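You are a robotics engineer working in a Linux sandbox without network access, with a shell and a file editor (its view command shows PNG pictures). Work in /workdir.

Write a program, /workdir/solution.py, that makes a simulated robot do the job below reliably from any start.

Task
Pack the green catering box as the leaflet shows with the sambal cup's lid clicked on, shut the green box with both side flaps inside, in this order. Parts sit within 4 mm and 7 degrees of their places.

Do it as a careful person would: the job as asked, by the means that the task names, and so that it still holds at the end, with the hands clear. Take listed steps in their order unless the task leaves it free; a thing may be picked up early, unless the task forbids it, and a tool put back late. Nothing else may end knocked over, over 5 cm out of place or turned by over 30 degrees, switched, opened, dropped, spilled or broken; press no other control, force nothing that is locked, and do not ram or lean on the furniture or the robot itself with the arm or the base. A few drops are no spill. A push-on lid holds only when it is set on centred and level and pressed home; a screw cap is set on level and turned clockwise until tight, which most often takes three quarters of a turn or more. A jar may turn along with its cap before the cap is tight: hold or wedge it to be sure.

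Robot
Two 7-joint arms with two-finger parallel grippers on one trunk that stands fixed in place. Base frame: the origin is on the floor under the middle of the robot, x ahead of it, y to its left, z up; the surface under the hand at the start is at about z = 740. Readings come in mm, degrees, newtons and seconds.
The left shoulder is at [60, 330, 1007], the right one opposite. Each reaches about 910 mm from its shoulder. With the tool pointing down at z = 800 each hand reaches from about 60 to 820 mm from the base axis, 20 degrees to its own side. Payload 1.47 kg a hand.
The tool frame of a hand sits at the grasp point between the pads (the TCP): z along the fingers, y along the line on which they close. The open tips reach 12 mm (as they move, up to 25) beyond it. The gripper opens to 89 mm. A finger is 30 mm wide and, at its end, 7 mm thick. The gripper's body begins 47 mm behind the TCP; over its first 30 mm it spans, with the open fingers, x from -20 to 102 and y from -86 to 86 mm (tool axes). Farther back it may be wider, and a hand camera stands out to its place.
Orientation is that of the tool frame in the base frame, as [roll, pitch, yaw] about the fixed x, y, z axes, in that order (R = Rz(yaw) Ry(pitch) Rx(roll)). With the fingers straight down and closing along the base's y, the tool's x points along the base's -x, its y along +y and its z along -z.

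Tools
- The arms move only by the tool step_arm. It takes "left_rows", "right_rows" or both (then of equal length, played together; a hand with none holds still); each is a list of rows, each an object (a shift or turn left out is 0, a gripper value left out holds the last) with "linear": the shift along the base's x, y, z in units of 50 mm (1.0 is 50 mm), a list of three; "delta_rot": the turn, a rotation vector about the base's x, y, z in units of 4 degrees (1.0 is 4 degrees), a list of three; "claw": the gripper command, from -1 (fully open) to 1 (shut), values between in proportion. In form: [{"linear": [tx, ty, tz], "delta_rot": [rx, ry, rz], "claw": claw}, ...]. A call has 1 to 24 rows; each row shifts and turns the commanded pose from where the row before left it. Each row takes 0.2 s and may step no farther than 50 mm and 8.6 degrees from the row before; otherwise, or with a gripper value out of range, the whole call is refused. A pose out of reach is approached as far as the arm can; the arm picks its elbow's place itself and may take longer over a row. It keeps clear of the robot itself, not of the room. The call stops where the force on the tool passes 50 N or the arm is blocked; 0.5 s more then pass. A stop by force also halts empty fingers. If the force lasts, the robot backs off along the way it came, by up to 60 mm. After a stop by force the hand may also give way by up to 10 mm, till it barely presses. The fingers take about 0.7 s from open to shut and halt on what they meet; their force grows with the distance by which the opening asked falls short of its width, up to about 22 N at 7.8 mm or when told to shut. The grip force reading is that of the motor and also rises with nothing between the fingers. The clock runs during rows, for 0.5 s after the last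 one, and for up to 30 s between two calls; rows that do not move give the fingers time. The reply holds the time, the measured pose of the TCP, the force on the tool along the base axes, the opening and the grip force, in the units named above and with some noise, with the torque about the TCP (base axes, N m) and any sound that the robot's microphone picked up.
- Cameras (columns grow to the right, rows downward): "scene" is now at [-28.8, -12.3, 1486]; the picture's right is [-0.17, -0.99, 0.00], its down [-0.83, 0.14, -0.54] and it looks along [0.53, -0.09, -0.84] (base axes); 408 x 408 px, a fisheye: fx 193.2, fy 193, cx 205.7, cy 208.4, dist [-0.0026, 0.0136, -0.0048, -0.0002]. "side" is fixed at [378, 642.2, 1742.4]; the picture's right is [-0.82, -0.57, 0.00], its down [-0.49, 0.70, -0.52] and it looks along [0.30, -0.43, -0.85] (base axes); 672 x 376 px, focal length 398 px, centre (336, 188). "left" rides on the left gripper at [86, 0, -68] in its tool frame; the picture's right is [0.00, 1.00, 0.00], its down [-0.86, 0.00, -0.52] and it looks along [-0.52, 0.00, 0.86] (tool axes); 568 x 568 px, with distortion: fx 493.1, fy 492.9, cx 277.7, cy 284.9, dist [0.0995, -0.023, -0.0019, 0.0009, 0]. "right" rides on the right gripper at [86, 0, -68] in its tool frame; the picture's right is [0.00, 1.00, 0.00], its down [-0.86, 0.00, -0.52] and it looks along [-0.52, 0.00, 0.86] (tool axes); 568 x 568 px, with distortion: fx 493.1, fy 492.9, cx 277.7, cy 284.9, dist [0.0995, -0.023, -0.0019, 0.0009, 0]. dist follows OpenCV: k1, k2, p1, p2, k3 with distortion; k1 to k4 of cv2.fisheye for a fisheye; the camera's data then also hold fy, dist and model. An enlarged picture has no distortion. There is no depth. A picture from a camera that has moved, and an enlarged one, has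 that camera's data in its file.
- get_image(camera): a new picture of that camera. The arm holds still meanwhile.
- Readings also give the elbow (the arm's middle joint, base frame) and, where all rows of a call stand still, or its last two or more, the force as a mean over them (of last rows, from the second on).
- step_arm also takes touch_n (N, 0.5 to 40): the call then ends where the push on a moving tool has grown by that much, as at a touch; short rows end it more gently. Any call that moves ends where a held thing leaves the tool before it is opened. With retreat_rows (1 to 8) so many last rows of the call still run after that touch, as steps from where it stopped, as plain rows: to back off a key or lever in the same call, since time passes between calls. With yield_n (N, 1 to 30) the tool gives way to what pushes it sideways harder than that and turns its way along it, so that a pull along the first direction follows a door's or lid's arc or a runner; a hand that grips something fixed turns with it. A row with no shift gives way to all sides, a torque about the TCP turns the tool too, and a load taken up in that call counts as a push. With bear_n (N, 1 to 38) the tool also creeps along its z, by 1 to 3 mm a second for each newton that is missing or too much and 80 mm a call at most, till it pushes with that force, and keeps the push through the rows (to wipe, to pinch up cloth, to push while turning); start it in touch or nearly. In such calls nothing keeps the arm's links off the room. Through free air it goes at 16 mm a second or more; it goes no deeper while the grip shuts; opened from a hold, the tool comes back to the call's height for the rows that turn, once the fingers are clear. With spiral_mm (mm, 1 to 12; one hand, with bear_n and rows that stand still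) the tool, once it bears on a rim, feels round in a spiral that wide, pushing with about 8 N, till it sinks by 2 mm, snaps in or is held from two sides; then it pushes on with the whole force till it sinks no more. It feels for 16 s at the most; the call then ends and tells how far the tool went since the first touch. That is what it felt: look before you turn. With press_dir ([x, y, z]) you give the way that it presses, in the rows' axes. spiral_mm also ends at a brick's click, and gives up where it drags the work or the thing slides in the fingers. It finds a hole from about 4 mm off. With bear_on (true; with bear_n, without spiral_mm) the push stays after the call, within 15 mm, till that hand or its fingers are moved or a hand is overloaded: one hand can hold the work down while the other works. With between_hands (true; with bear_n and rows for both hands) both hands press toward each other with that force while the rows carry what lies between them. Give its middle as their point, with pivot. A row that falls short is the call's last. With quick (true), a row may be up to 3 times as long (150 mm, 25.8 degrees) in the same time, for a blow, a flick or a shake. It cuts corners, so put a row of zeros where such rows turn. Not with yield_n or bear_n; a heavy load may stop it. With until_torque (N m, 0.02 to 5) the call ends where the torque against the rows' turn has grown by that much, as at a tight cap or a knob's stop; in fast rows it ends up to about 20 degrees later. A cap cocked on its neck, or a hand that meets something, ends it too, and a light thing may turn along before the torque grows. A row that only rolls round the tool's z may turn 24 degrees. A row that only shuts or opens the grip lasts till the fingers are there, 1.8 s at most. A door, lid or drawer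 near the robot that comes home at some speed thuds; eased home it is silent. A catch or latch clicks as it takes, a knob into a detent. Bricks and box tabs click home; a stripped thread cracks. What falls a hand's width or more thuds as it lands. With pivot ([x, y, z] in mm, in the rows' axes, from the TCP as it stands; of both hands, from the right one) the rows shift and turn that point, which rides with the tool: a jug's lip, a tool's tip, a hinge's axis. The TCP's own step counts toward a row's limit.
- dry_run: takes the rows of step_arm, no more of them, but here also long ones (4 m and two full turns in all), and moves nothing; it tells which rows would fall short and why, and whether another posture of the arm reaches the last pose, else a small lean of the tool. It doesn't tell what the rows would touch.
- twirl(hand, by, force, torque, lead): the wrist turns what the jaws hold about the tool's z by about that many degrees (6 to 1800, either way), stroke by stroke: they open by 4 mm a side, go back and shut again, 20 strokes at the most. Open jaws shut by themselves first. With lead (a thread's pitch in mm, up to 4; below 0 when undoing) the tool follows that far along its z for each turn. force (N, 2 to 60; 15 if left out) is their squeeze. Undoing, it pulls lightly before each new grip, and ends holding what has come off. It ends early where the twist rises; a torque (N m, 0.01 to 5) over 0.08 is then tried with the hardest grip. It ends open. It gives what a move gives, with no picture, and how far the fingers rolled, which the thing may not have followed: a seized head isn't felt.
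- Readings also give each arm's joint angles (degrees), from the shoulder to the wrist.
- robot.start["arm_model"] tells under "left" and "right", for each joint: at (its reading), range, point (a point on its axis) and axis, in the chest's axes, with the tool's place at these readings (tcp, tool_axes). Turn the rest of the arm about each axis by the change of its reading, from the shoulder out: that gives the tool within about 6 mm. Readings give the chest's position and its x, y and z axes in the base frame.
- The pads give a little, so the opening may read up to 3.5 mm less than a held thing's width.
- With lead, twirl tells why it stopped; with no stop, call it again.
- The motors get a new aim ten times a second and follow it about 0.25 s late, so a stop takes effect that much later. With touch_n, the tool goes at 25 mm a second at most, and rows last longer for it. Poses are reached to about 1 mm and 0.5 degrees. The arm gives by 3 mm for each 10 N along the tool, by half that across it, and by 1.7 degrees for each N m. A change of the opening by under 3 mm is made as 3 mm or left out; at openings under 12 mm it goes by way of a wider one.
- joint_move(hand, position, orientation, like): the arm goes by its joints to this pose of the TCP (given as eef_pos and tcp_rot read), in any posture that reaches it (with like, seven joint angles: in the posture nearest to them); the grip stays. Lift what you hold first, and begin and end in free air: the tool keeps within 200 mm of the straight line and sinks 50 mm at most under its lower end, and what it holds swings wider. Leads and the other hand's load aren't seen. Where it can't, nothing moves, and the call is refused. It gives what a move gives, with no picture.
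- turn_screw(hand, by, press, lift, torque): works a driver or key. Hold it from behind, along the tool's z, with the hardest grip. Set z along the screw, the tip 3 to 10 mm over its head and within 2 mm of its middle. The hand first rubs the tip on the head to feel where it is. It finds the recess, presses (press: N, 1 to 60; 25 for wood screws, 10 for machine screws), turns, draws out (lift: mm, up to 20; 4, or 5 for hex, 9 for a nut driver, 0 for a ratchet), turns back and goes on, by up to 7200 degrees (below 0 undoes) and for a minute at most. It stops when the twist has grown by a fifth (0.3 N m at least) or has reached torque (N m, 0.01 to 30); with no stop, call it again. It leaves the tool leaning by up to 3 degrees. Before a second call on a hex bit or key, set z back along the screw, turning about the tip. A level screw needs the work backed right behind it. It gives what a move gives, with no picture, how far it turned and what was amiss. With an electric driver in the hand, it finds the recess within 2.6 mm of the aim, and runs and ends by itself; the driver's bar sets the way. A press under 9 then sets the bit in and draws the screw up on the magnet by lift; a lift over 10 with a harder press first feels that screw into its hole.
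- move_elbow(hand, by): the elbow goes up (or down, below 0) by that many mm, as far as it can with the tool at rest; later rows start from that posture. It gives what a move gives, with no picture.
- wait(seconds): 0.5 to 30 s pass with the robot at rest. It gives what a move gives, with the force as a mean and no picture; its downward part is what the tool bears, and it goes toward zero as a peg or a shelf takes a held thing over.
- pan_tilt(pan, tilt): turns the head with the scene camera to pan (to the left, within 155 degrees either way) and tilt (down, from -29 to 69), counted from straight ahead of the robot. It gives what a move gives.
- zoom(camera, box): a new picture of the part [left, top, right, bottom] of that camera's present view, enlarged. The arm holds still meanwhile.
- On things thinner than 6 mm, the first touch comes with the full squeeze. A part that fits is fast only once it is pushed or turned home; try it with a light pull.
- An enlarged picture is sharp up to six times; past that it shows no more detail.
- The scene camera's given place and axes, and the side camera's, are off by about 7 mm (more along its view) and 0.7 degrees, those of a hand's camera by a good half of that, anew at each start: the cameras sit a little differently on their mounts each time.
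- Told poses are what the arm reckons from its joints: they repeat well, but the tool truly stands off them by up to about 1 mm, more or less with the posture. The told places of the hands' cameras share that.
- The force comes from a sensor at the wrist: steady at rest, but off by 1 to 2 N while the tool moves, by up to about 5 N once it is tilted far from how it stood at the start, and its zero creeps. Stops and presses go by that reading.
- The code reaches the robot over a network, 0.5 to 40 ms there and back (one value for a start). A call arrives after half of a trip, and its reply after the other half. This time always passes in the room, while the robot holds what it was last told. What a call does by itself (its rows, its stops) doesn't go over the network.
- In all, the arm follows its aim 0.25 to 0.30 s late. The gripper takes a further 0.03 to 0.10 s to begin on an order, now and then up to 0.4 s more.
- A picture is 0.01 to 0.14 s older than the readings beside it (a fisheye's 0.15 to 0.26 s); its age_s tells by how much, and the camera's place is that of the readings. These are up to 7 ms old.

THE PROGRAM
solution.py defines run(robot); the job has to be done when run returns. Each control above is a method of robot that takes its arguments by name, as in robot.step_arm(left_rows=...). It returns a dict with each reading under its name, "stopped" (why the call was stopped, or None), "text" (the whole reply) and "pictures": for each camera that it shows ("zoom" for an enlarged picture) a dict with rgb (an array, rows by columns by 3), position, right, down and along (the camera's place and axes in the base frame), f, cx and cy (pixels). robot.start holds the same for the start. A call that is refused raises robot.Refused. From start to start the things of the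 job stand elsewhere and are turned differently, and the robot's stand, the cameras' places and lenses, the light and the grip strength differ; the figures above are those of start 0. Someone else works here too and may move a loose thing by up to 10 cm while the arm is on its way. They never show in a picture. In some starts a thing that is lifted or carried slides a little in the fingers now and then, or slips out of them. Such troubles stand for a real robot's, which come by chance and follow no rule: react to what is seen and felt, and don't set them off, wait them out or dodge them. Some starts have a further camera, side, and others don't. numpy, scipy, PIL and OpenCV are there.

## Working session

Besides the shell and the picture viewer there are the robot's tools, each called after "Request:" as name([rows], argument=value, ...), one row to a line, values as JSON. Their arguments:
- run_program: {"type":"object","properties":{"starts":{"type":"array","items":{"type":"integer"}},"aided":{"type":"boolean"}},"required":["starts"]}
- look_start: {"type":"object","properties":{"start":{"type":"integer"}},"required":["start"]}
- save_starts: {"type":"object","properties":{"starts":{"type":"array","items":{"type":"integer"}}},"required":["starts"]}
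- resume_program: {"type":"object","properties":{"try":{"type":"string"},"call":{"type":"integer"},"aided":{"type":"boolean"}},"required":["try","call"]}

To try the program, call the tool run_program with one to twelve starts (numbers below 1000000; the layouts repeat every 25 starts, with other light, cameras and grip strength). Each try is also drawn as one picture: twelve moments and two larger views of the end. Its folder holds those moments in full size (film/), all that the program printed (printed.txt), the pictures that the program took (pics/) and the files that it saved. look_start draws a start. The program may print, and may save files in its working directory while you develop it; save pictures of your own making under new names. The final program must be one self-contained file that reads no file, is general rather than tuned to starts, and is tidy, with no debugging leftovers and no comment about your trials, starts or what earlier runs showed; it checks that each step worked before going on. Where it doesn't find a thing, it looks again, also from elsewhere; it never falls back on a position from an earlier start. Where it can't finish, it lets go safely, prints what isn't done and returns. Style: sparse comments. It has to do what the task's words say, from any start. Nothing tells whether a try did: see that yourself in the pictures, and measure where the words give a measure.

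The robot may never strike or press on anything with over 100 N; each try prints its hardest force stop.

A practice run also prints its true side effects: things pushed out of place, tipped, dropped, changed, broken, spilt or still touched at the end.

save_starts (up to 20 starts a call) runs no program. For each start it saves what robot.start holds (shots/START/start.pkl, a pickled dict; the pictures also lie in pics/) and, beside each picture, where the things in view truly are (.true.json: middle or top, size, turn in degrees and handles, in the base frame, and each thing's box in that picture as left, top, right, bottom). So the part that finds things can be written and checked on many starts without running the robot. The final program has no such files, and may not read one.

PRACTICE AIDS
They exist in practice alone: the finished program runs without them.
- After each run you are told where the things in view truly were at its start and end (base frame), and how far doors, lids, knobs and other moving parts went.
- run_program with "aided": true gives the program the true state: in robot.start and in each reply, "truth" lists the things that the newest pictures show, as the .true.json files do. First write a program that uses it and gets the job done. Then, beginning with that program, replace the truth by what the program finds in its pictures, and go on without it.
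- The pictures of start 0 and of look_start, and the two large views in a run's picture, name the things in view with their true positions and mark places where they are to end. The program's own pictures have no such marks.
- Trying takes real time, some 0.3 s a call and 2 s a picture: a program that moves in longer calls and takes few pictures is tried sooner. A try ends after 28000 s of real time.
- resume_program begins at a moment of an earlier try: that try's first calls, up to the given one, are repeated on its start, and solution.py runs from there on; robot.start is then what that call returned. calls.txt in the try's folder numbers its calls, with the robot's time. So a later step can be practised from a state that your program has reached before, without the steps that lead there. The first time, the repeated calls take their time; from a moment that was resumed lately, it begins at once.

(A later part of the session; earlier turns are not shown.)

```bash
cd /workdir; wc -l src/*.py; ls runs | tail -5
```

```text
   181 src/a_geom.py
   165 src/b_arm.py
   202 src/c_things.py
   250 src/d_sight.py
   219 src/e_eyes.py
   360 src/f_plan.py
   782 src/g_job.py
  2159 total
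065_start125
065_start126
065_start127
065_start128
065_start129
```

```bash
cd /workdir; cat src/g_job.py
```

```text
# ---------------------------------------------------------------- the job

SEEN = 0.5
HOLLOW_SEEN = 0.14
TRIES = 8
PATIENCE = 4500
SLIPPED = 'left the tool'
NEAR_VIEWS = slice(2, 6)


class Job:
    def __init__(self, robot):
        self.rig, self.scene = Rig(robot), Scene()
        self.arms, self.eyes = self.rig.arms, Eyes(self.rig, self.scene)
        self.overview, self.lost = [], []

    # ------------------------------------------------------------ getting about

    def obstacles(self, arm):
        return self.scene.obstacles() + carried(arm.other.pose, hand_blocks(OPEN) + arm.other.burden)

    def follow(self, paths, **options):
        """Plays the arms' paths. Where a load is said to have slipped but is still there, it goes on."""
        while True:
            stopped = self.rig.play({arm: np.array([arm.pose, *poses]) for arm, poses in paths.items()}, **options)
            if not stopped or SLIPPED not in stopped:
                return stopped
            for arm in paths:
                self.check_load(arm)
            row = np.argmin(sum(np.array([apart(pose, arm.pose) + 4 * norm(turn_between(pose, arm.pose)) for pose in poses])
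                                for arm, poses in paths.items()))
            paths = {arm: poses[row:] for arm, poses in paths.items()}

    def step(self, arm, *stops, step=40.0, **options):
        self.unhindered(self.follow({arm: arm.path([arm.pose, *stops], step)[1:]}, **options))

    def unhindered(self, stopped):
        if stopped:
            raise Trouble(stopped)

    def settle(self, arm, goal):
        for _ in range(3):
            if apart(arm.pose, goal) > 0.45:
                self.step(arm, goal)

    def swing(self, arm, goal):
        self.unhindered(arm.swing(goal, arm.solve(goal)[0][0]))

    def straighten(self, arm):
        """Turns the elbow back upright, in steps so small that the tool stays where it is."""
        pose, joints = arm.pose, arm.read('joint angles')[None]
        for swivel in np.linspace(joints[0, 2], 0, int(abs(joints[0, 2]) + 17) // 13)[1:]:
            joints[0, 2] = swivel
            joints = arm.converge(joints, pose[None], 10)[0]
            if arm.swing(pose, joints[0]):
                self.check_load(arm)

    def lead(self, arm, *stops):
        """Goes through the stops in straight lines, with the elbow kept up."""
        poses = arm.path([arm.pose, *stops], 28 if arm.load else 40)[1:]
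        while len(poses):
            self.straighten(arm)
            rows = arm.steady_rows(poses)
            self.unhindered(self.follow({arm: poses[:rows]}))
            poses = poses[rows:]
        self.straighten(arm)

    def travel(self, arm, *goals, alone=True):
        """Goes to the first of the goals that can be reached: with a load low and level, without one by the joints."""
        if alone:
            self.park(arm.other)
        obstacles, body = self.obstacles(arm), hand_blocks(arm.width) + arm.burden
        for (margin, spare), goal in itertools.product(((10, 0), (4, -4)), np.array(goals)[arm.solve(goals)[1]][:4]):
            if not arm.load and can_swing(arm, goal, obstacles):
                return self.swing(arm, goal)
            stops = route(arm, arm.pose, goal, body, obstacles, self.scene.at.get('box', shift(450)) if arm.load else None, margin, spare)
            if stops and arm.load:
                return self.lead(arm, *stops)
            while stops:
                k = next((k for k in reversed(range(len(stops))) if can_swing(arm, stops[k], obstacles)), None)
                self.lead(arm, stops[0]) if k is None else self.swing(arm, stops[k])
                stops = stops[(k or 0) + 1:]
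            if stops is not None:
                return None
        if arm.load or not alone or apart(arm.pose, arm.rest) < 20:
            if arm.pose[2, 3] > TABLE + 330 or not arm.solve(raised(arm.pose, 40), -25)[1][0]:
                raise Trouble(f'the {arm.name} hand has no free way')
            self.step(arm, raised(arm.pose, 40), step=20, touch_n=5)
            return self.travel(arm, *goals, alone=alone)
        self.park(arm)
        return self.travel(arm, *goals)

    def park(self, arm):
        if apart(arm.pose, arm.rest) > 20:
            self.travel(arm, arm.rest, alone=False)

    def back_off(self, arm):
        height = TABLE + HOVER + 45 - arm.pose[2, 3]
        if height > 5:
            self.step(arm, raised(arm.pose, height), step=20)

    def creep(self, arm, depth, idle, done, steps=25):
        """Goes down by depth a step, or up, without dragging sideways, until done(force) holds."""
        start = arm.pose
        for _ in range(steps):
            force = arm.force - idle
            if done(force[2]):
                return True
            self.step(arm, shift(*0.1 * force[:2], arm.pose[2, 3] - start[2, 3] - depth) @ start)
        return False

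    # ------------------------------------------------------------ looking

    def middle(self, name):
        return middle(name, self.scene.at[name])

    def look(self, arm, point, distance=300, slant=0, turn=0, screens=()):
        """A picture of a point from about that side, past the screens if that can be done."""
        tries = itertools.product((0, 50, 110), (0, 8, -8, 16, -16, 26, -26, -45), (0, 25, -25, 50, -50, 80, -80))
        poses = np.array([viewpoint(point, distance + d, arm.azimuth(point) + turn + t, slant + s)
                          for d, s, t in sorted(tries, key=lambda k: k[0] / 4 + 2 * abs(k[1]) + abs(k[2]) / 3)])
        obstacles = self.scene.obstacles()
        poses = [pose for pose in poses[arm.solve(poses, SPARE, obstacles)[1]] if clearance(carried(pose, hand_blocks(OPEN)), obstacles, 40) > 30]
        if not poses:
            raise OutOfSight(f'the {arm.name} camera cannot get there')
        self.travel(arm, *sorted(poses, key=lambda pose: hidden(screens, np.array([point]), (pose @ MOUNT)[:3, 3])[0]))
        if arm.width < OPEN - 5:
            arm.grip(OPEN)
        return self.eyes.snap(arm)

    def survey(self):
        """Looks over the table, the far side first: that draws the elbows in, away from the wall."""
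        left, right = self.arms
        views = self.overview = []
        stations = [(arm, viewpoint([x, arm.side * y, TABLE], 500, 0, slant))
                    for x, y, slant in ((690, 280, 3), (590, 280, 12), (420, 250, 0)) for arm in self.arms]
        for arm, pose in stations + [(left, viewpoint([450, 0, TABLE], 500, -30)), (right, viewpoint([720, 0, TABLE], 480, 25, 5))]:
            if len(views) >= len(stations):
                self.swing(arm.other, arm.other.rest)
            self.swing(arm, pose)
            views.append(self.eyes.snap(arm))
        self.eyes.balance(views)
        self.eyes.calibrate(views[NEAR_VIEWS], {})
        for _ in range(2):
            for name in THINGS:
                if name not in self.scene.at:
                    self.accept(name, self.eyes.search(name, views)[0], 0.6)
            self.eyes.calibrate(views[NEAR_VIEWS], {name: views for name in self.scene.at if name != 'rice'})
        for name in THINGS:
            if name not in self.scene.at:
                self.hunt(name, np.array([560, 0, TABLE]))
        self.scene.dishes = [block((-72, 72), (-72, 72), (-4, 8), self.scene.at[name]) for name in FOODS]
        self.rig.wall = min(NEAREST_WALL, *(pose[1, 3] - 110 for pose in self.scene.at.values()))

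    def free_arm(self, point):
        """The empty hand that is best placed to look at a point."""
        return min(self.arms, key=lambda arm: 1e4 * bool(arm.load) - arm.side * point[1] + 0.15 * norm(arm.pose[:3, 3] - point))

    def hunt(self, name, around):
        """Looks for a thing from ever more places, beginning at around."""
        spots = [np.array([x, y, TABLE]) for x in (400, 570, 740) for y in range(-450, 451, 180)]
        spots.sort(key=lambda spot: norm(spot - around))
        views, allowed, best = [], np.ones(GRID.shape[:2], bool), NO_FIT
        screens = carried(self.scene.at['box'], self.scene.shape('box')) if name != 'box' and 'box' in self.scene.at else []
        for spot, slant in [(around, 25), (around, 0)] + list(zip(spots, itertools.cycle((0, 25)))):
            with contextlib.suppress(Trouble):
                views.append(self.look(self.free_arm(spot), [*spot[:2], TABLE + 15], 420, slant, 0, screens))
            if len(views) < 2:
                continue
            near = norm(GRID - around[:2]) < 90 * len(views)
            fit = self.eyes.search(name, views, [np.eye(4)] + LYING.get(name, []) * (name == 'cup'), allowed=allowed & near)[0]
            if fit.agreement > 0.2 or len(views) == 2:
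                point = middle(name, fit.pose) if fit.agreement > 0.2 else around
                allowed &= norm(GRID - point[:2]) > 25
                best = max(best, self.examine(name, point, screens), key=lambda fit: fit.agreement)
            if self.accept(name, best, 0.65 - 0.01 * len(views), hinges=name == 'box'):
                return
        raise Trouble(f'the {name} was not found')

    def examine(self, name, point, screens):
        """Looks closely, from several sides, at what may be the thing."""
        arm, views = self.free_arm(point), []
        for slant, turn in ((35, -80), (38, 0), (35, 80), (0, 0)):
            with contextlib.suppress(Trouble):
                views.append(self.look(arm, point, 460 if name == 'box' else 240 + SIZE[name][0] / 2, slant, turn, screens))
        fit = self.eyes.locate_box(views, point) if name == 'box' else self.eyes.locate(name, views, point)
        if name == 'cap' and fit.agreement > SEEN and max(self.eyes.hollow_up(views, fit.pose), default=0) > HOLLOW_SEEN:
            return fit._replace(pose=fit.pose @ shift(z=10) @ ry(180))
        return fit

    def accept(self, name, fit, enough=SEEN, hinges=False):
        if fit.agreement > enough:
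            self.scene.move(name, fit.pose)
            self.scene.hinges = fit.hinges if hinges else self.scene.hinges
            self.lost = [other for other in self.lost if other != name]
        return fit.agreement > enough

    def update(self, name, views, spread=UPRIGHT, enough=SEEN):
        """Corrects the belief about a thing; False if the views do not show it there."""
        return self.accept(name, self.eyes.fit(name, views, self.scene.at[name], spread), enough)

    def miss(self, name, complaint='is not where it was'):
        self.lost.append(name)
        return Trouble(f'the {name} {complaint}')

    def register(self, view):
        """Brings the box and all that is in it into line with a near view."""
        return self.accept('box', self.eyes.fit('box', [view], self.scene.at['box'], NEARBY, riders=self.scene.contents()), 0.35)

    def look_into_box(self):
        point = self.middle('box') - (20, 0, 0)
        arm = min(self.arms, key=lambda arm: 1e4 * bool(arm.load) + norm(arm.pose[:3, 3] - point))
        return [self.look(arm, point, 280, slant, turn * arm.side) for slant, turn in ((20, -25), (0, 30))]

    def inspect(self):
        """Takes stock of the box and of what is in it."""
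        views, at = self.look_into_box(), self.scene.at
        if not self.update('box', views):
            raise self.miss('box')
        for view in views:
            view.tool = at['box'] @ inv(self.eyes.fit('box', [view], at['box'], NEARBY).pose) @ view.tool
        contents = self.scene.contents()
        for name in contents:
            if name == 'liner' and len(contents) > 1:
                self.update(name, views, NEARBY, 0.3)
            elif not (name == 'cup' and self.scene.capped or self.update(name, views)):
                self.lost.append(name)

    def look_round_box(self):
        """Finds how the box stands and how far its lid and flaps are turned."""
        first = self.free_arm(self.middle('box'))
        views = [self.look(arm, self.middle('box'), 380, 0, turn) for arm in (first, first.other) for turn in (-70, 0, 70)]
        if not self.accept('box', self.eyes.fit_box(views, self.scene.at['box']), hinges=True):
            raise self.miss('box')
        return views

    # ------------------------------------------------------------ handling

    def check_load(self, arm, view=None):
        """Makes sure that what a hand should hold is still in it."""
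        if not arm.load:
            return
        name, pose = arm.load.name, arm.pose @ arm.load.pose
        if name in FOODS:
            view = view or self.eyes.snap(arm)
            held = self.eyes.fit(name, [view], view.tool @ arm.load.pose, BETWEEN_PADS, axes=view.tool).agreement > 0.25
        else:
            held = arm.width > (arm.load.way.grip.width + 2 * arm.load.way.grip.squeeze) / 3
        if not held:
            arm.load = None
            self.scene.fallen.add(name)
            self.scene.move(name, raised(level(pose), TABLE - pose[2, 3]))
            if self.scene.inside(name) and apart(self.scene.at[name], self.scene.target(name)) < 35:
                self.scene.move(name, self.scene.target(name))
            raise self.miss(name, 'slipped out of the fingers')

    def close_on(self, arm, name, grip):
        """Shuts the fingers on a thing, on food no harder than it needs; False if it is not between them."""
        arm.grip(grip.squeeze)
        if name not in FOODS:
            return (grip.width + 2 * grip.squeeze) / 3 < arm.width < grip.width + 3
        for _ in range(5):  # the fingers may overshoot by 3 mm, which breaks tofu that is already squeezed
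            force = arm.read('finger_force')
            self.rig.call('wait', seconds=0.5)
            if (force + arm.read('finger_force')) / 2 > (0.8 if name == 'tofu' else 2):
                return abs(arm.width - grip.width) < 5
            if arm.width < grip.width - 3:
                break
            arm.grip(arm.width - 2)
        return False

    def take(self, name, way):
        """Grips a thing where it lies."""
        arm, hold, at = way.arm, way.turn @ way.grasp, self.scene.at
        inside, before = self.scene.inside(name), at[name]

        def see(views):
            if inside:
                self.register(views[0])
            if not self.update(name, views, enough=0.35 if name in self.scene.fallen else SEEN) or apart(before, at[name]) > 10:
                raise self.miss(name)

        views = []
        with contextlib.suppress(OutOfSight):
            if not inside:
                slant = 25 if tilt_of(at[name] @ hold) < 165 else 0
                views.append(self.look(arm, self.middle(name), 400 if name == 'box' else 300, slant, 0, self.scene.blocks(name)))
                see(views)
        arm.grip(way.grip.approach)
        self.scene.failed.append(at[name] @ hold)
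        self.travel(arm, hover(at[name], hold, way.out))
        see([self.eyes.snap(arm)] + (views if name == 'box' or tilt_of(at[name] @ hold) < 140 else []))
        goal = at[name] @ hold
        self.step(arm, shift(*45 * way.out) @ goal)
        try:
< truncated lines 298-468 >
...       drawn = close and (self.drag_box(lambda scene: scene.stands(name) and can_pick(self.arms, scene, name))
                           or self.drag_box(lambda scene: righting(self.arms, scene, name)))
        if drawn:
            self.hunt(name, self.middle(name))
        return drawn

    def drag_box(self, wanted):
        plan = drag_plan(self.arms, self.scene, wanted)
        if plan:
            (way, spot), arm = plan, plan[0].arm
            self.take('box', way)
            hold, self.scene.at['box'], arm.load = arm.load.pose, arm.load.origin, None
            try:
                self.step(arm, spot @ inv(hold), step=6)
            finally:
                self.scene.move('box', shift(*(arm.pose @ hold)[:2, 3], TABLE) @ rz(yaw_of(arm.pose @ hold)))
                arm.grip(way.grip.approach)
                self.back_off(arm)
            self.look_round_box()
        return bool(plan)

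    def turn_over(self, name, first, passed, second, spot):
        """One hand holds the thing out, and the other takes it from the far side and sets it down."""
        giver, taker = first.arm, second.arm
        self.take(name, first)
        self.lift(giver)
        for pose in passed:
            self.travel(giver, hover(pose, first.grasp))
        self.check_load(giver)
        goal = giver.pose @ giver.load.pose @ second.grasp
        taker.grip(second.grip.approach)
        self.travel(taker, goal @ shift(z=-70), alone=False)
        try:
            self.step(taker, goal, step=10, touch_n=5)
            if not self.close_on(taker, name, second.grip):
                raise Trouble(f'the {name} did not go from hand to hand')
            giver.load, taker.load = None, giver.load._replace(pose=inv(second.grasp), origin=spot, way=second)
        finally:
            empty = taker if giver.load else giver
            empty.grip(second.grip.approach)
            self.step(empty, empty.pose @ shift(z=-70), step=20)
        self.bring(taker, spot)
        self.put(taker, spot)

    def nudge(self, name):
        """Takes a thing that is nearly in its place, and shifts it there."""
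        ways = transfers(self.arms, self.scene, name, self.scene.target(name), 1)
        if ways:
            self.take(name, ways[0])
            self.settle(ways[0].arm, raised(self.aim(ways[0].arm, None), 1.5))
            self.put(ways[0].arm)
        return bool(ways)

    def rest_fingers(self, name):
        """Brings the shut fingers down to just above a thing in the box. Returns the arm, if one can."""
        way = finger_rest(self.arms, self.scene, name)
        if not way:
            return None
        arm, pose = way
        arm.grip(0)
        self.travel(arm, raised(pose, TABLE + HOVER + 10 - pose[2, 3] + tip(0)))
        if not self.follow({arm: arm.path([arm.pose, raised(pose, 5)], 10)[1:]}, touch_n=2):
            self.settle(arm, raised(pose, 5))
        return arm

    def lift_fingers(self, arm):
        self.step(arm, raised(arm.pose, 6), raised(arm.pose, 60), step=20)

    def slide(self, name):
        """Rests the shut fingers lightly on a thing in the box, and draws it to its place."""
        arm = self.rest_fingers(name)
        if arm:
            if self.creep(arm, 0.9, arm.force, lambda force: force > (1.2 if name == 'tofu' else 2), 14):
                (offset, turn), centre = self.scene.remedy(name), shift(*self.middle(name))
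                self.unhindered(self.follow({arm: [shift(*k * offset) @ centre @ rz(k * turn) @ inv(centre) @ arm.pose
                                                   for k in np.linspace(0, 1, 6)[1:]]}))
            self.lift_fingers(arm)
        return bool(arm)

    def press_cap(self):
        """Presses on the middle of a cap that lies on the cup but has not clicked."""
        arm = self.rest_fingers('cap')
        if arm:
            self.press_home(arm, arm.force, 30)
            self.lift_fingers(arm)

    def insist(self, action):
        """Repeats an action until it works, taking stock anew after each mishap."""
        for attempt in range(TRIES):
            try:
                if attempt:
                    self.recover()
                return action()
            except Trouble as trouble:
                if attempt == TRIES - 1 or self.rig.state['time'] > PATIENCE:
                    raise
                print(f'Trying again: {trouble}')

    def unload(self, arm):
        """Puts a load back where it came from, or else sets it down on whatever lies below."""
        with contextlib.suppress(Trouble):
            if arm.load and arm.load.way.out is UP:
                self.bring(arm, arm.load.origin)
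                self.put(arm, arm.load.origin)
        if arm.load:
            name, pose, grip = arm.load.name, arm.pose @ arm.load.pose, arm.load.way.grip
            self.follow({arm: arm.path([arm.pose, raised(arm.pose, TABLE - pose[2, 3])], 15)[1:]}, touch_n=3)
            self.scene.move(name, arm.pose @ arm.load.pose)
            self.lost.append(name)
            arm.grip(grip.approach)
            arm.load = None
            self.back_off(arm)

    def recover(self):
        for arm in self.arms:
            self.back_off(arm)
        for arm in self.arms:
            self.unload(arm)
        for name in sorted(set(self.lost), key=lambda name: (name != 'box', self.lost.index(name))):
            self.hunt(name, self.middle(name))
        if self.scene.contents() and self.scene.hinges[0] > 85 and max(self.scene.hinges[1:]) < 20:
            self.inspect()
        if self.lost:
            raise Trouble(f'the {self.lost[0]} is not where it was')

    # ------------------------------------------------------------ the steps

    def set_box(self):
        """Stands the box where both hands can shut it."""
        choices = []
        for spot, in_way in itertools.islice(box_spots(self.arms, self.scene), 5):
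            if spot is self.scene.at['box'] or transfers(self.arms, self.scene, 'box', spot, enough=1) or in_way:
                hard = 0 if in_way else hard_things(self.arms, self.scene, spot)
                choices.append((hard + 1.5 * len(in_way), len(choices), spot, in_way))
                if not hard:
                    break
        if not choices:
            raise Trouble('there is no room for the box')
        spot, in_way = min(choices)[2:]
        stays = spot is self.scene.at['box']
        for name in in_way:
            if not self.set_aside(name, reserved=box_room(spot, self.scene.hinges[0])):
                self.rescue(name)
                raise Trouble(f'the {name} is in the way of the box')
        if not stays:
            self.carry('box', spot)

    def measure_box(self):
        """Looks at the box from all round with both hands, which also tells better how their cameras sit."""
        lid, views = self.scene.hinges[0], self.look_round_box()
        if self.scene.hinges[0] > lid + 6:
            self.set_box()
            views = self.look_round_box()
        still = [name for name in ('liner', 'cap', 'cup', 'tofu', 'drumstick')
                 if self.eyes.fit(name, self.overview, self.scene.at[name], NEARBY).agreement > SEEN]
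        self.eyes.calibrate(views + self.overview[NEAR_VIEWS], {'box': views, **{name: self.overview for name in still}})

    def correct(self, name):
        """Sets right a thing that sits off its place in the box; False if there is nothing to be done."""
        shifted, turned = self.scene.error(name)
        if name == 'liner':
            return self.scene.contents() == [name] and (shifted > 1.6 or turned > 1.2) and self.nudge(name)
        if name in FOODS and turned > 4.5 and self.nudge(name):
            return True
        offset, turn = self.scene.remedy(name)
        return name != 'cup' and (norm(offset) > 1.7 or abs(turn) > 3.5) and self.slide(name)

    def pack(self, name):
        """Puts a thing in its place, and sees that all in the box sits well."""
        due = ORDER[:ORDER.index(name) + 1]
        for thing in due:
            if not self.scene.packed(thing):
                self.carry(thing)
                self.inspect()
                if thing == 'cap' and self.scene.capped and not self.scene.clicked:
                    self.press_cap()
                    self.inspect()
        for attempt in range(4):
            for thing in due:
                if thing in self.lost or not self.scene.packed(thing):
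                    raise Trouble(f'the {thing} is not in its place')
            if attempt == 3 or not [thing for thing in due if self.correct(thing)]:
                break
            self.inspect()

    def fold_flap(self, arm):
        """Straddles a flap with the fingers and turns it in."""
        scene, hinge = self.scene, 1 + (arm.side < 0)
        box, lid, fold = scene.at['box'], scene.hinges[0], scene.hinges[hinge]
        arm.grip(34)
        self.travel(arm, *(box @ fork(-arm.side, lid, fold, 34, back, out=out) for back, out in ((70, 0), (35, 45))), alone=False)
        fit = self.eyes.fit('box', [self.eyes.snap(arm)], box, NEARBY)
        if fit.shown > 0.15 and fit.agreement < 0.3:
            raise self.miss('box')
        self.step(arm, box @ fork(-arm.side, lid, fold, 34), step=20, touch_n=4)
        arm.grip(3.5)
        self.unhindered(self.follow({arm: [box @ fork(-arm.side, lid, f) for f in np.linspace(fold, FOLDED, 15)]}))
        scene.hinges[hinge] = FOLDED

    def tuck_in(self):
        """Folds both flaps and lowers the lid until they are inside the box."""
        (left, right), box, lid = self.arms, self.scene.at['box'], self.scene.hinges[0]
        for arm in self.arms:
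            self.park(arm)
        try:
            self.fold_flap(left)
            left.grip(12)
            self.step(left, box @ fork(-1, lid, FOLDED, 12, aside=4.25))
            self.fold_flap(right)
            idle = right.force
            right.grip(0)
            if right.read('finger_force') < 10:
                right.grip(12)
                right.grip(0)
            if right.width < 0.15 or not self.creep(right, 1, idle, lambda force: force > 5, 8):
                raise Trouble('the flap is not between the fingers')
            angle, lower = lid, 0.0
            for angles in np.linspace(lid, HALF_SHUT, 21)[1:].reshape(5, 4):  # the pinching hand keeps the box down on the table
                sunk = (box @ fork(1, angle, FOLDED))[2, 3] - right.pose[2, 3] + lower
                self.unhindered(self.follow({left: [box @ fork(-1, a, FOLDED, 12, aside=4.25) for a in angles],
                                             right: [raised(box, -sunk) @ fork(1, a, FOLDED) for a in angles]}))
                self.scene.hinges[0] = angle = angles[-1]
                lower = np.clip((6 + idle[2] - right.force[2]) / 3, -1.5, 1.5)
        finally:
            self.unfork()

    def unfork(self):
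        """Draws both hands off the flaps."""
        box, lid = self.scene.at['box'], self.scene.hinges[0]
        for arm in self.arms:
            if apart(arm.pose, arm.rest) > 20 and arm.width < 14:
                arm.grip(14)
        self.scene.hinges[1:] = np.minimum(self.scene.hinges[1:], 92 if lid < ALMOST_IN else SPRUNG)
        for arm in self.arms:
            if apart(arm.pose, arm.rest) > 20:
                clear = arm.pose @ shift(z=-80)
                self.step(arm, clear, *[box @ lid_frame(a) @ inv(box @ lid_frame(lid)) @ clear
                                        for a in np.linspace(lid, max(lid, 85), 3)[1:]], step=20)
                self.park(arm)

    def meet_lid(self, start, end):
        """Brings the shut fingers up to the lid; returns the arm and its way along the lid's arc."""
        box, fingers = self.scene.at['box'], pinch((0, 15.5 * np.sign(start - end), 0), 90, 0, 0)
        way = [box @ shift(*apply(lid_frame(a), (0, -125, 0))) @ fingers for a in np.linspace(start, end, 18)]
        arm = max(self.arms[::-1], key=lambda arm: arm.solve(way, SPARE)[1].sum())
        arm.grip(0)
        self.travel(arm, way[0])
        return arm, way[1:]

    def bend_lid(self, angle):
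        """Pushes the lid about upright; from behind a little too far, since it springs back."""
        lid = self.scene.hinges[0]
        arm, way = self.meet_lid(*((lid + 22, angle - 10) if lid > angle else (lid - 22, angle)))
        self.unhindered(self.follow({arm: way + way[:10:-1]}))
        self.scene.hinges[0] = angle
        self.step(arm, raised(arm.pose, 70))

    def press_lid(self):
        arm, way = self.meet_lid(70, 2)
        idle = arm.force
        self.unhindered(self.follow({arm: way}))
        self.creep(arm, 1.5, idle, lambda force: force > 3, 8)
        self.scene.hinges[:] = 0, 97, 97
        self.back_off(arm)

    def tucked(self):
        """Whether the lid is well down, and a look past each end of the box shows no flap outside."""
        box, lid = self.scene.at['box'], self.scene.hinges[0]
        for arm in self.arms if lid < ALMOST_IN else ():
            spots = apply(box @ flap_frame(-arm.side, lid, SPRUNG), corners((-20 * arm.side, -32 * arm.side), (-25, -45, -65), (0,)))
            view = self.look(arm, spots.mean(0))
            eye = view.camera[:3, 3]
            clear = ~hidden(carried(box, box_blocks(lid, FOLDED, FOLDED)), 2 * spots - eye, eye)
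            if (likeness('box', view.colour(view.project(spots)))[clear] > 0.5).sum() > 2:
                return False
        return lid < ALMOST_IN

    def shut(self):
        scene = self.scene
        self.look_round_box()
        if not can_fork(self.arms, scene.at['box'], LID_AT_REST) and scene.hinges[0] >= 85:
            self.drag_box(lambda then: True)
        lid = scene.hinges[0]
        if 55 < lid < 85 and not self.tucked() or lid > LID_AT_REST and not can_fork(self.arms, scene.at['box'], lid):
            self.bend_lid(100)
            self.look_round_box()
        if scene.hinges[0] >= 85:
            self.tuck_in()
            self.look_round_box()
        if not self.tucked():
            raise Trouble('the flaps are not both inside')
        self.press_lid()
        self.look_round_box()
        if scene.hinges[0] > 4:
            raise Trouble('the lid stands open')

    def withdraw(self):
        """Lets go of whatever is held, and takes both hands clear."""
        for action, arm in itertools.product((self.back_off, self.unload, self.park), self.arms):
            with contextlib.suppress(Trouble):
                action(arm)


def run(robot):
    job = Job(robot)
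    steps = {'find the things': job.survey, 'stand the box ready': job.set_box, 'measure the box': job.measure_box,
             **{f'pack the {name}': functools.partial(job.pack, name) for name in ORDER}, 'shut the box': job.shut}
    try:
        for title in list(steps):
            job.insist(steps[title])
            del steps[title]
        print('The box is packed and shut.')
    except Trouble as trouble:
        print(f'Giving up: {trouble}. Not done: {", ".join(steps)}.')
    job.withdraw()
```

```bash
cd /workdir; sed -n 296,472p src/g_job.py
```

```text
        self.step(arm, shift(*45 * way.out) @ goal)
        try:
            stopped = self.follow({arm: arm.path([arm.pose, goal], 10)[1:]}, touch_n=5)
            if apart(arm.pose, goal) > 7:
                raise Trouble(stopped or f'the fingers cannot get to the {name}')
            self.settle(arm, raised(goal, 2 if stopped else 0))
            fit = self.eyes.fit(name, [self.eyes.snap(arm)], at[name], NEARBY)
            if name not in ('box', 'liner') and fit.shown > 0.15 and fit.agreement < 0.25:
                raise self.miss(name)
            if not self.close_on(arm, name, way.grip):
                arm.grip(way.grip.approach)
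                raise self.miss(name, 'is not between the fingers')
        except Trouble:
            self.lost.append(name)
            self.step(arm, hover(at[name], hold, way.out), step=20)
            raise
        self.scene.failed.pop()
        origin = at.pop(name) @ way.turn
        arm.load = Load(name, inv(arm.pose) @ origin, self.scene.shape(name), origin, way)

    def box_stands(self, watcher):
        """Whether the resting hand sees the box where it is believed to be."""
        view = self.eyes.snap(watcher)
        fit = self.eyes.fit('box', [view], self.scene.at['box'])
        return fit.agreement > SEEN and apart(fit.pose, self.scene.at['box']) < 8

    def aim(self, arm, spot):
        """The tool's pose for letting go of the load: in its place, or else at a spot on the table."""
        name = arm.load.name
        return (self.scene.target(name) @ GRIP[name].drop if spot is None else raised(spot, 1)) @ inv(arm.load.pose)

    def sight(self, arm, spot, anew=True):
        """Looks at the load in the fingers, and past it at its place."""
        view, name, pose = self.eyes.snap(arm), arm.load.name, arm.load.pose
        self.check_load(arm, view)
        if name == 'cap' or name in FOODS:
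            fit = self.eyes.fit(name, [view], view.tool @ pose, BETWEEN_PADS if name == 'cap' else ALONG_PADS, axes=view.tool)
            if fit.agreement > SEEN:
                arm.load = arm.load._replace(pose=inv(view.tool) @ fit.pose)
        if spot is None and anew and (name == 'liner' or not self.register(view)) and not self.box_stands(arm.other):
            raise self.miss('box')
        return view

    def lift(self, arm):
        grasp = inv(arm.load.pose)
        if arm.pose[2, 3] < hover(arm.load.origin, grasp)[2, 3]:
            aside = way_out(self.scene, arm)
            if aside is not None:
                self.step(arm, raised(arm.pose, 5), aside @ raised(arm.pose, 5), step=10)
                arm.load = arm.load._replace(origin=aside @ arm.load.origin)
            self.step(arm, hover(arm.pose @ arm.load.pose, grasp, arm.load.way.out), step=20)
        self.check_load(arm)

    def bring(self, arm, spot):
        """Lifts the load and carries it to just above its goal."""
        self.lift(arm)
        name, above = arm.load.name, hover(self.aim(arm, spot) @ arm.load.pose, inv(arm.load.pose))
        capping = name == 'cap' and spot is None and not self.scene.clicked
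        aside = [shift(*(-d * unit(above[:3, 0] * (1, 1, 0)))) @ above for d in (40, 25)]
        self.travel(arm, *(aside if capping and tilt_of(above) < 165 else []), above)
        view = self.sight(arm, spot)
        if capping and not self.update('cup', [view], NEARBY, 0.4):
            raise self.miss('cup')
        low = raised(self.aim(arm, spot), 20)
        self.step(arm, hover(low @ arm.load.pose, inv(arm.load.pose)), low, step=20)
        if name != 'liner' and spot is None:
            self.sight(arm, spot, not capping)
        self.settle(arm, raised(self.aim(arm, spot), 20))

    def put(self, arm, spot=None):
        """Sets the load down in its place, or else at a spot on the table, and lets go."""
        name, grip, goal = arm.load.name, arm.load.way.grip, self.aim(arm, spot)
        if name == 'cap' and spot is None and not self.scene.clicked:
            self.click(arm, goal)
        else:
            self.lower(arm, goal, spot is None)
        self.scene.move(name, self.scene.target(name) if spot is None else spot)
        arm.grip(grip.release if spot is None else max(grip.approach, min(grip.release + 10, OPEN)))
        arm.load = None
        self.step(arm, arm.pose @ shift(z=-12), raised(arm.pose @ shift(z=-12), HOVER - 12), step=20)

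    def lower(self, arm, goal, in_box):
        """Brings the load down to goal; where it lands on a divider, or a finger on the rim, it tries a little to the side."""
        across = unit(goal[:3, 1] * (1, 1, 0))
        inward = across * np.sign(across @ (self.scene.at['box'] - goal)[:3, 3]) if in_box else across
        stopped = None
        for aside, short in ((0, 4), (1.5, 4), (-1.5, 4), (3, 4), (0, 8)) if in_box else ((0, 20),):
            target = shift(*aside * inward) @ goal
            if stopped:
                self.step(arm, raised(arm.pose, 6), raised(target, arm.pose[2, 3] + 6 - goal[2, 3]))
            stopped = self.follow({arm: arm.path([arm.pose, target], 10)[1:]}, touch_n=5)
            if apart(arm.pose, target) < short:
                return
        raise Trouble(stopped or f'the {arm.load.name} cannot be brought down there')

    def click(self, arm, goal):
        """Hooks the tilted cap over the cup's rim, draws the cup in under it, levels it and presses it home."""
        def held(frame, x, z, tilt=12):
            return frame @ shift(x + 20, 0, z) @ ry(tilt) @ shift(-20) @ inv(frame) @ goal

        def merit(frame):
            gap = room_for_hand(held(frame, 4.5, 1), arm.width, self.scene.obstacles('cup'))
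            return 3 * min(gap, 2) + 50 * arm.solve(held(frame, 4.5, 1))[1][0] - frame[:2, 0] @ offset

        offset, seat = self.scene.remedy('cup')[0], shift(*(goal @ arm.load.pose)[:3, 3])
        frame = max((seat @ rz(bearing(goal[:3, 1]) + turn) for turn in (90, -90)), key=merit)
        self.step(arm, held(frame, 4.5, 14), held(frame, 4.5, 6), step=10)
        idle = arm.force
        if not self.creep(arm, 1, idle, lambda force: force > 1.2, 12):
            raise Trouble('the cap does not meet the cup')
        z = arm.pose[2, 3] - held(frame, 4.5, 0)[2, 3] + 1.5
        self.step(arm, held(frame, 4.5, z))
        self.unhindered(self.follow({arm: [held(frame, x, z) for x in np.linspace(4.5, -0.3, 5)[1:]]
                                     + [held(frame, -0.3 - k / 2, z - k / 2, 12 - 12 * k) for k in np.linspace(0, 1, 6)]}))
        if arm.force[2] - idle[2] > 1.5:
            raise Trouble('the cap does not go over the rim')
        self.settle(arm, shift(*offset, z - 0.5) @ goal)
        self.press_home(arm, idle, 19)

    def press_home(self, arm, idle, most):
        self.rig.heard = ''
        self.creep(arm, 1.5, idle, lambda force: force > most or 'snap' in self.rig.heard)
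        self.creep(arm, -2, idle, lambda force: force < 2.5)
        self.scene.clicked = 'snap' in self.rig.heard

    def plan(self, name, goal):
        if name in ('box', 'liner') or self.scene.stands(name):
            return best_transfer(self.arms, self.scene, name, goal) or best_transfer(self.arms, self.scene, name, goal, 3)
        return None

    def move(self, name, way, spot):
        self.take(name, way)
        self.bring(way.arm, spot)
        self.put(way.arm, spot)

    def carry(self, name, spot=None):
        """Takes a thing to its place, or else to a spot on the table; if need be, by way of other spots."""
        goal = self.scene.target(name) if spot is None else spot
        for _ in range(5):
            way = self.plan(name, goal)
            if way:
                return self.move(name, way, spot)
            if not (self.set_aside(name, goal) or self.rescue(name) or self.uncover(name)):
                break
        raise self.miss(name, 'is out of reach')

    def set_aside(self, name, goal=None, reserved=()):
        """Puts a thing on a free spot, from where it can go to its goal; False if there is none."""
        found = []
        if name in ('box', 'liner') or self.scene.stands(name) and can_pick(self.arms, self.scene, name):
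            for spot in side_spots(self.scene, name, reserved)[:150]:
                way = best_transfer(self.arms, self.scene, name, spot)
                onward = way and (goal is None or best_transfer(self.arms, self.scene.after(name, spot), name, goal))
                if onward:
                    found.append((way.cost + (goal is not None and onward.cost) + 2 * len(found), len(found), way, spot))
                    if min(found)[0] < 15 + 6 * len(found):
                        break
        if found:
            self.move(name, *min(found)[2:])
        return bool(found)

    def rescue(self, name):
        """Gets a thing that has tipped over, or lies in a tight place, upright onto the free table; False if it cannot."""
        plan = righting(self.arms, self.scene, name)
        if plan:
            (self.move if len(plan) == 2 else self.turn_over)(name, *plan)
            self.hunt(name, self.middle(name))
        return bool(plan)

    def uncover(self, name):
        """Draws the box away from a thing that lies too close to it to be gripped; False if that is of no use."""
        close = name != 'box' and not self.scene.inside(name) and apart(self.scene.at[name], self.scene.at['box']) < 280
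        drawn = close and (self.drag_box(lambda scene: scene.stands(name) and can_pick(self.arms, scene, name))
                           or self.drag_box(lambda scene: righting(self.arms, scene, name)))
        if drawn:
            self.hunt(name, self.middle(name))
        return drawn
```

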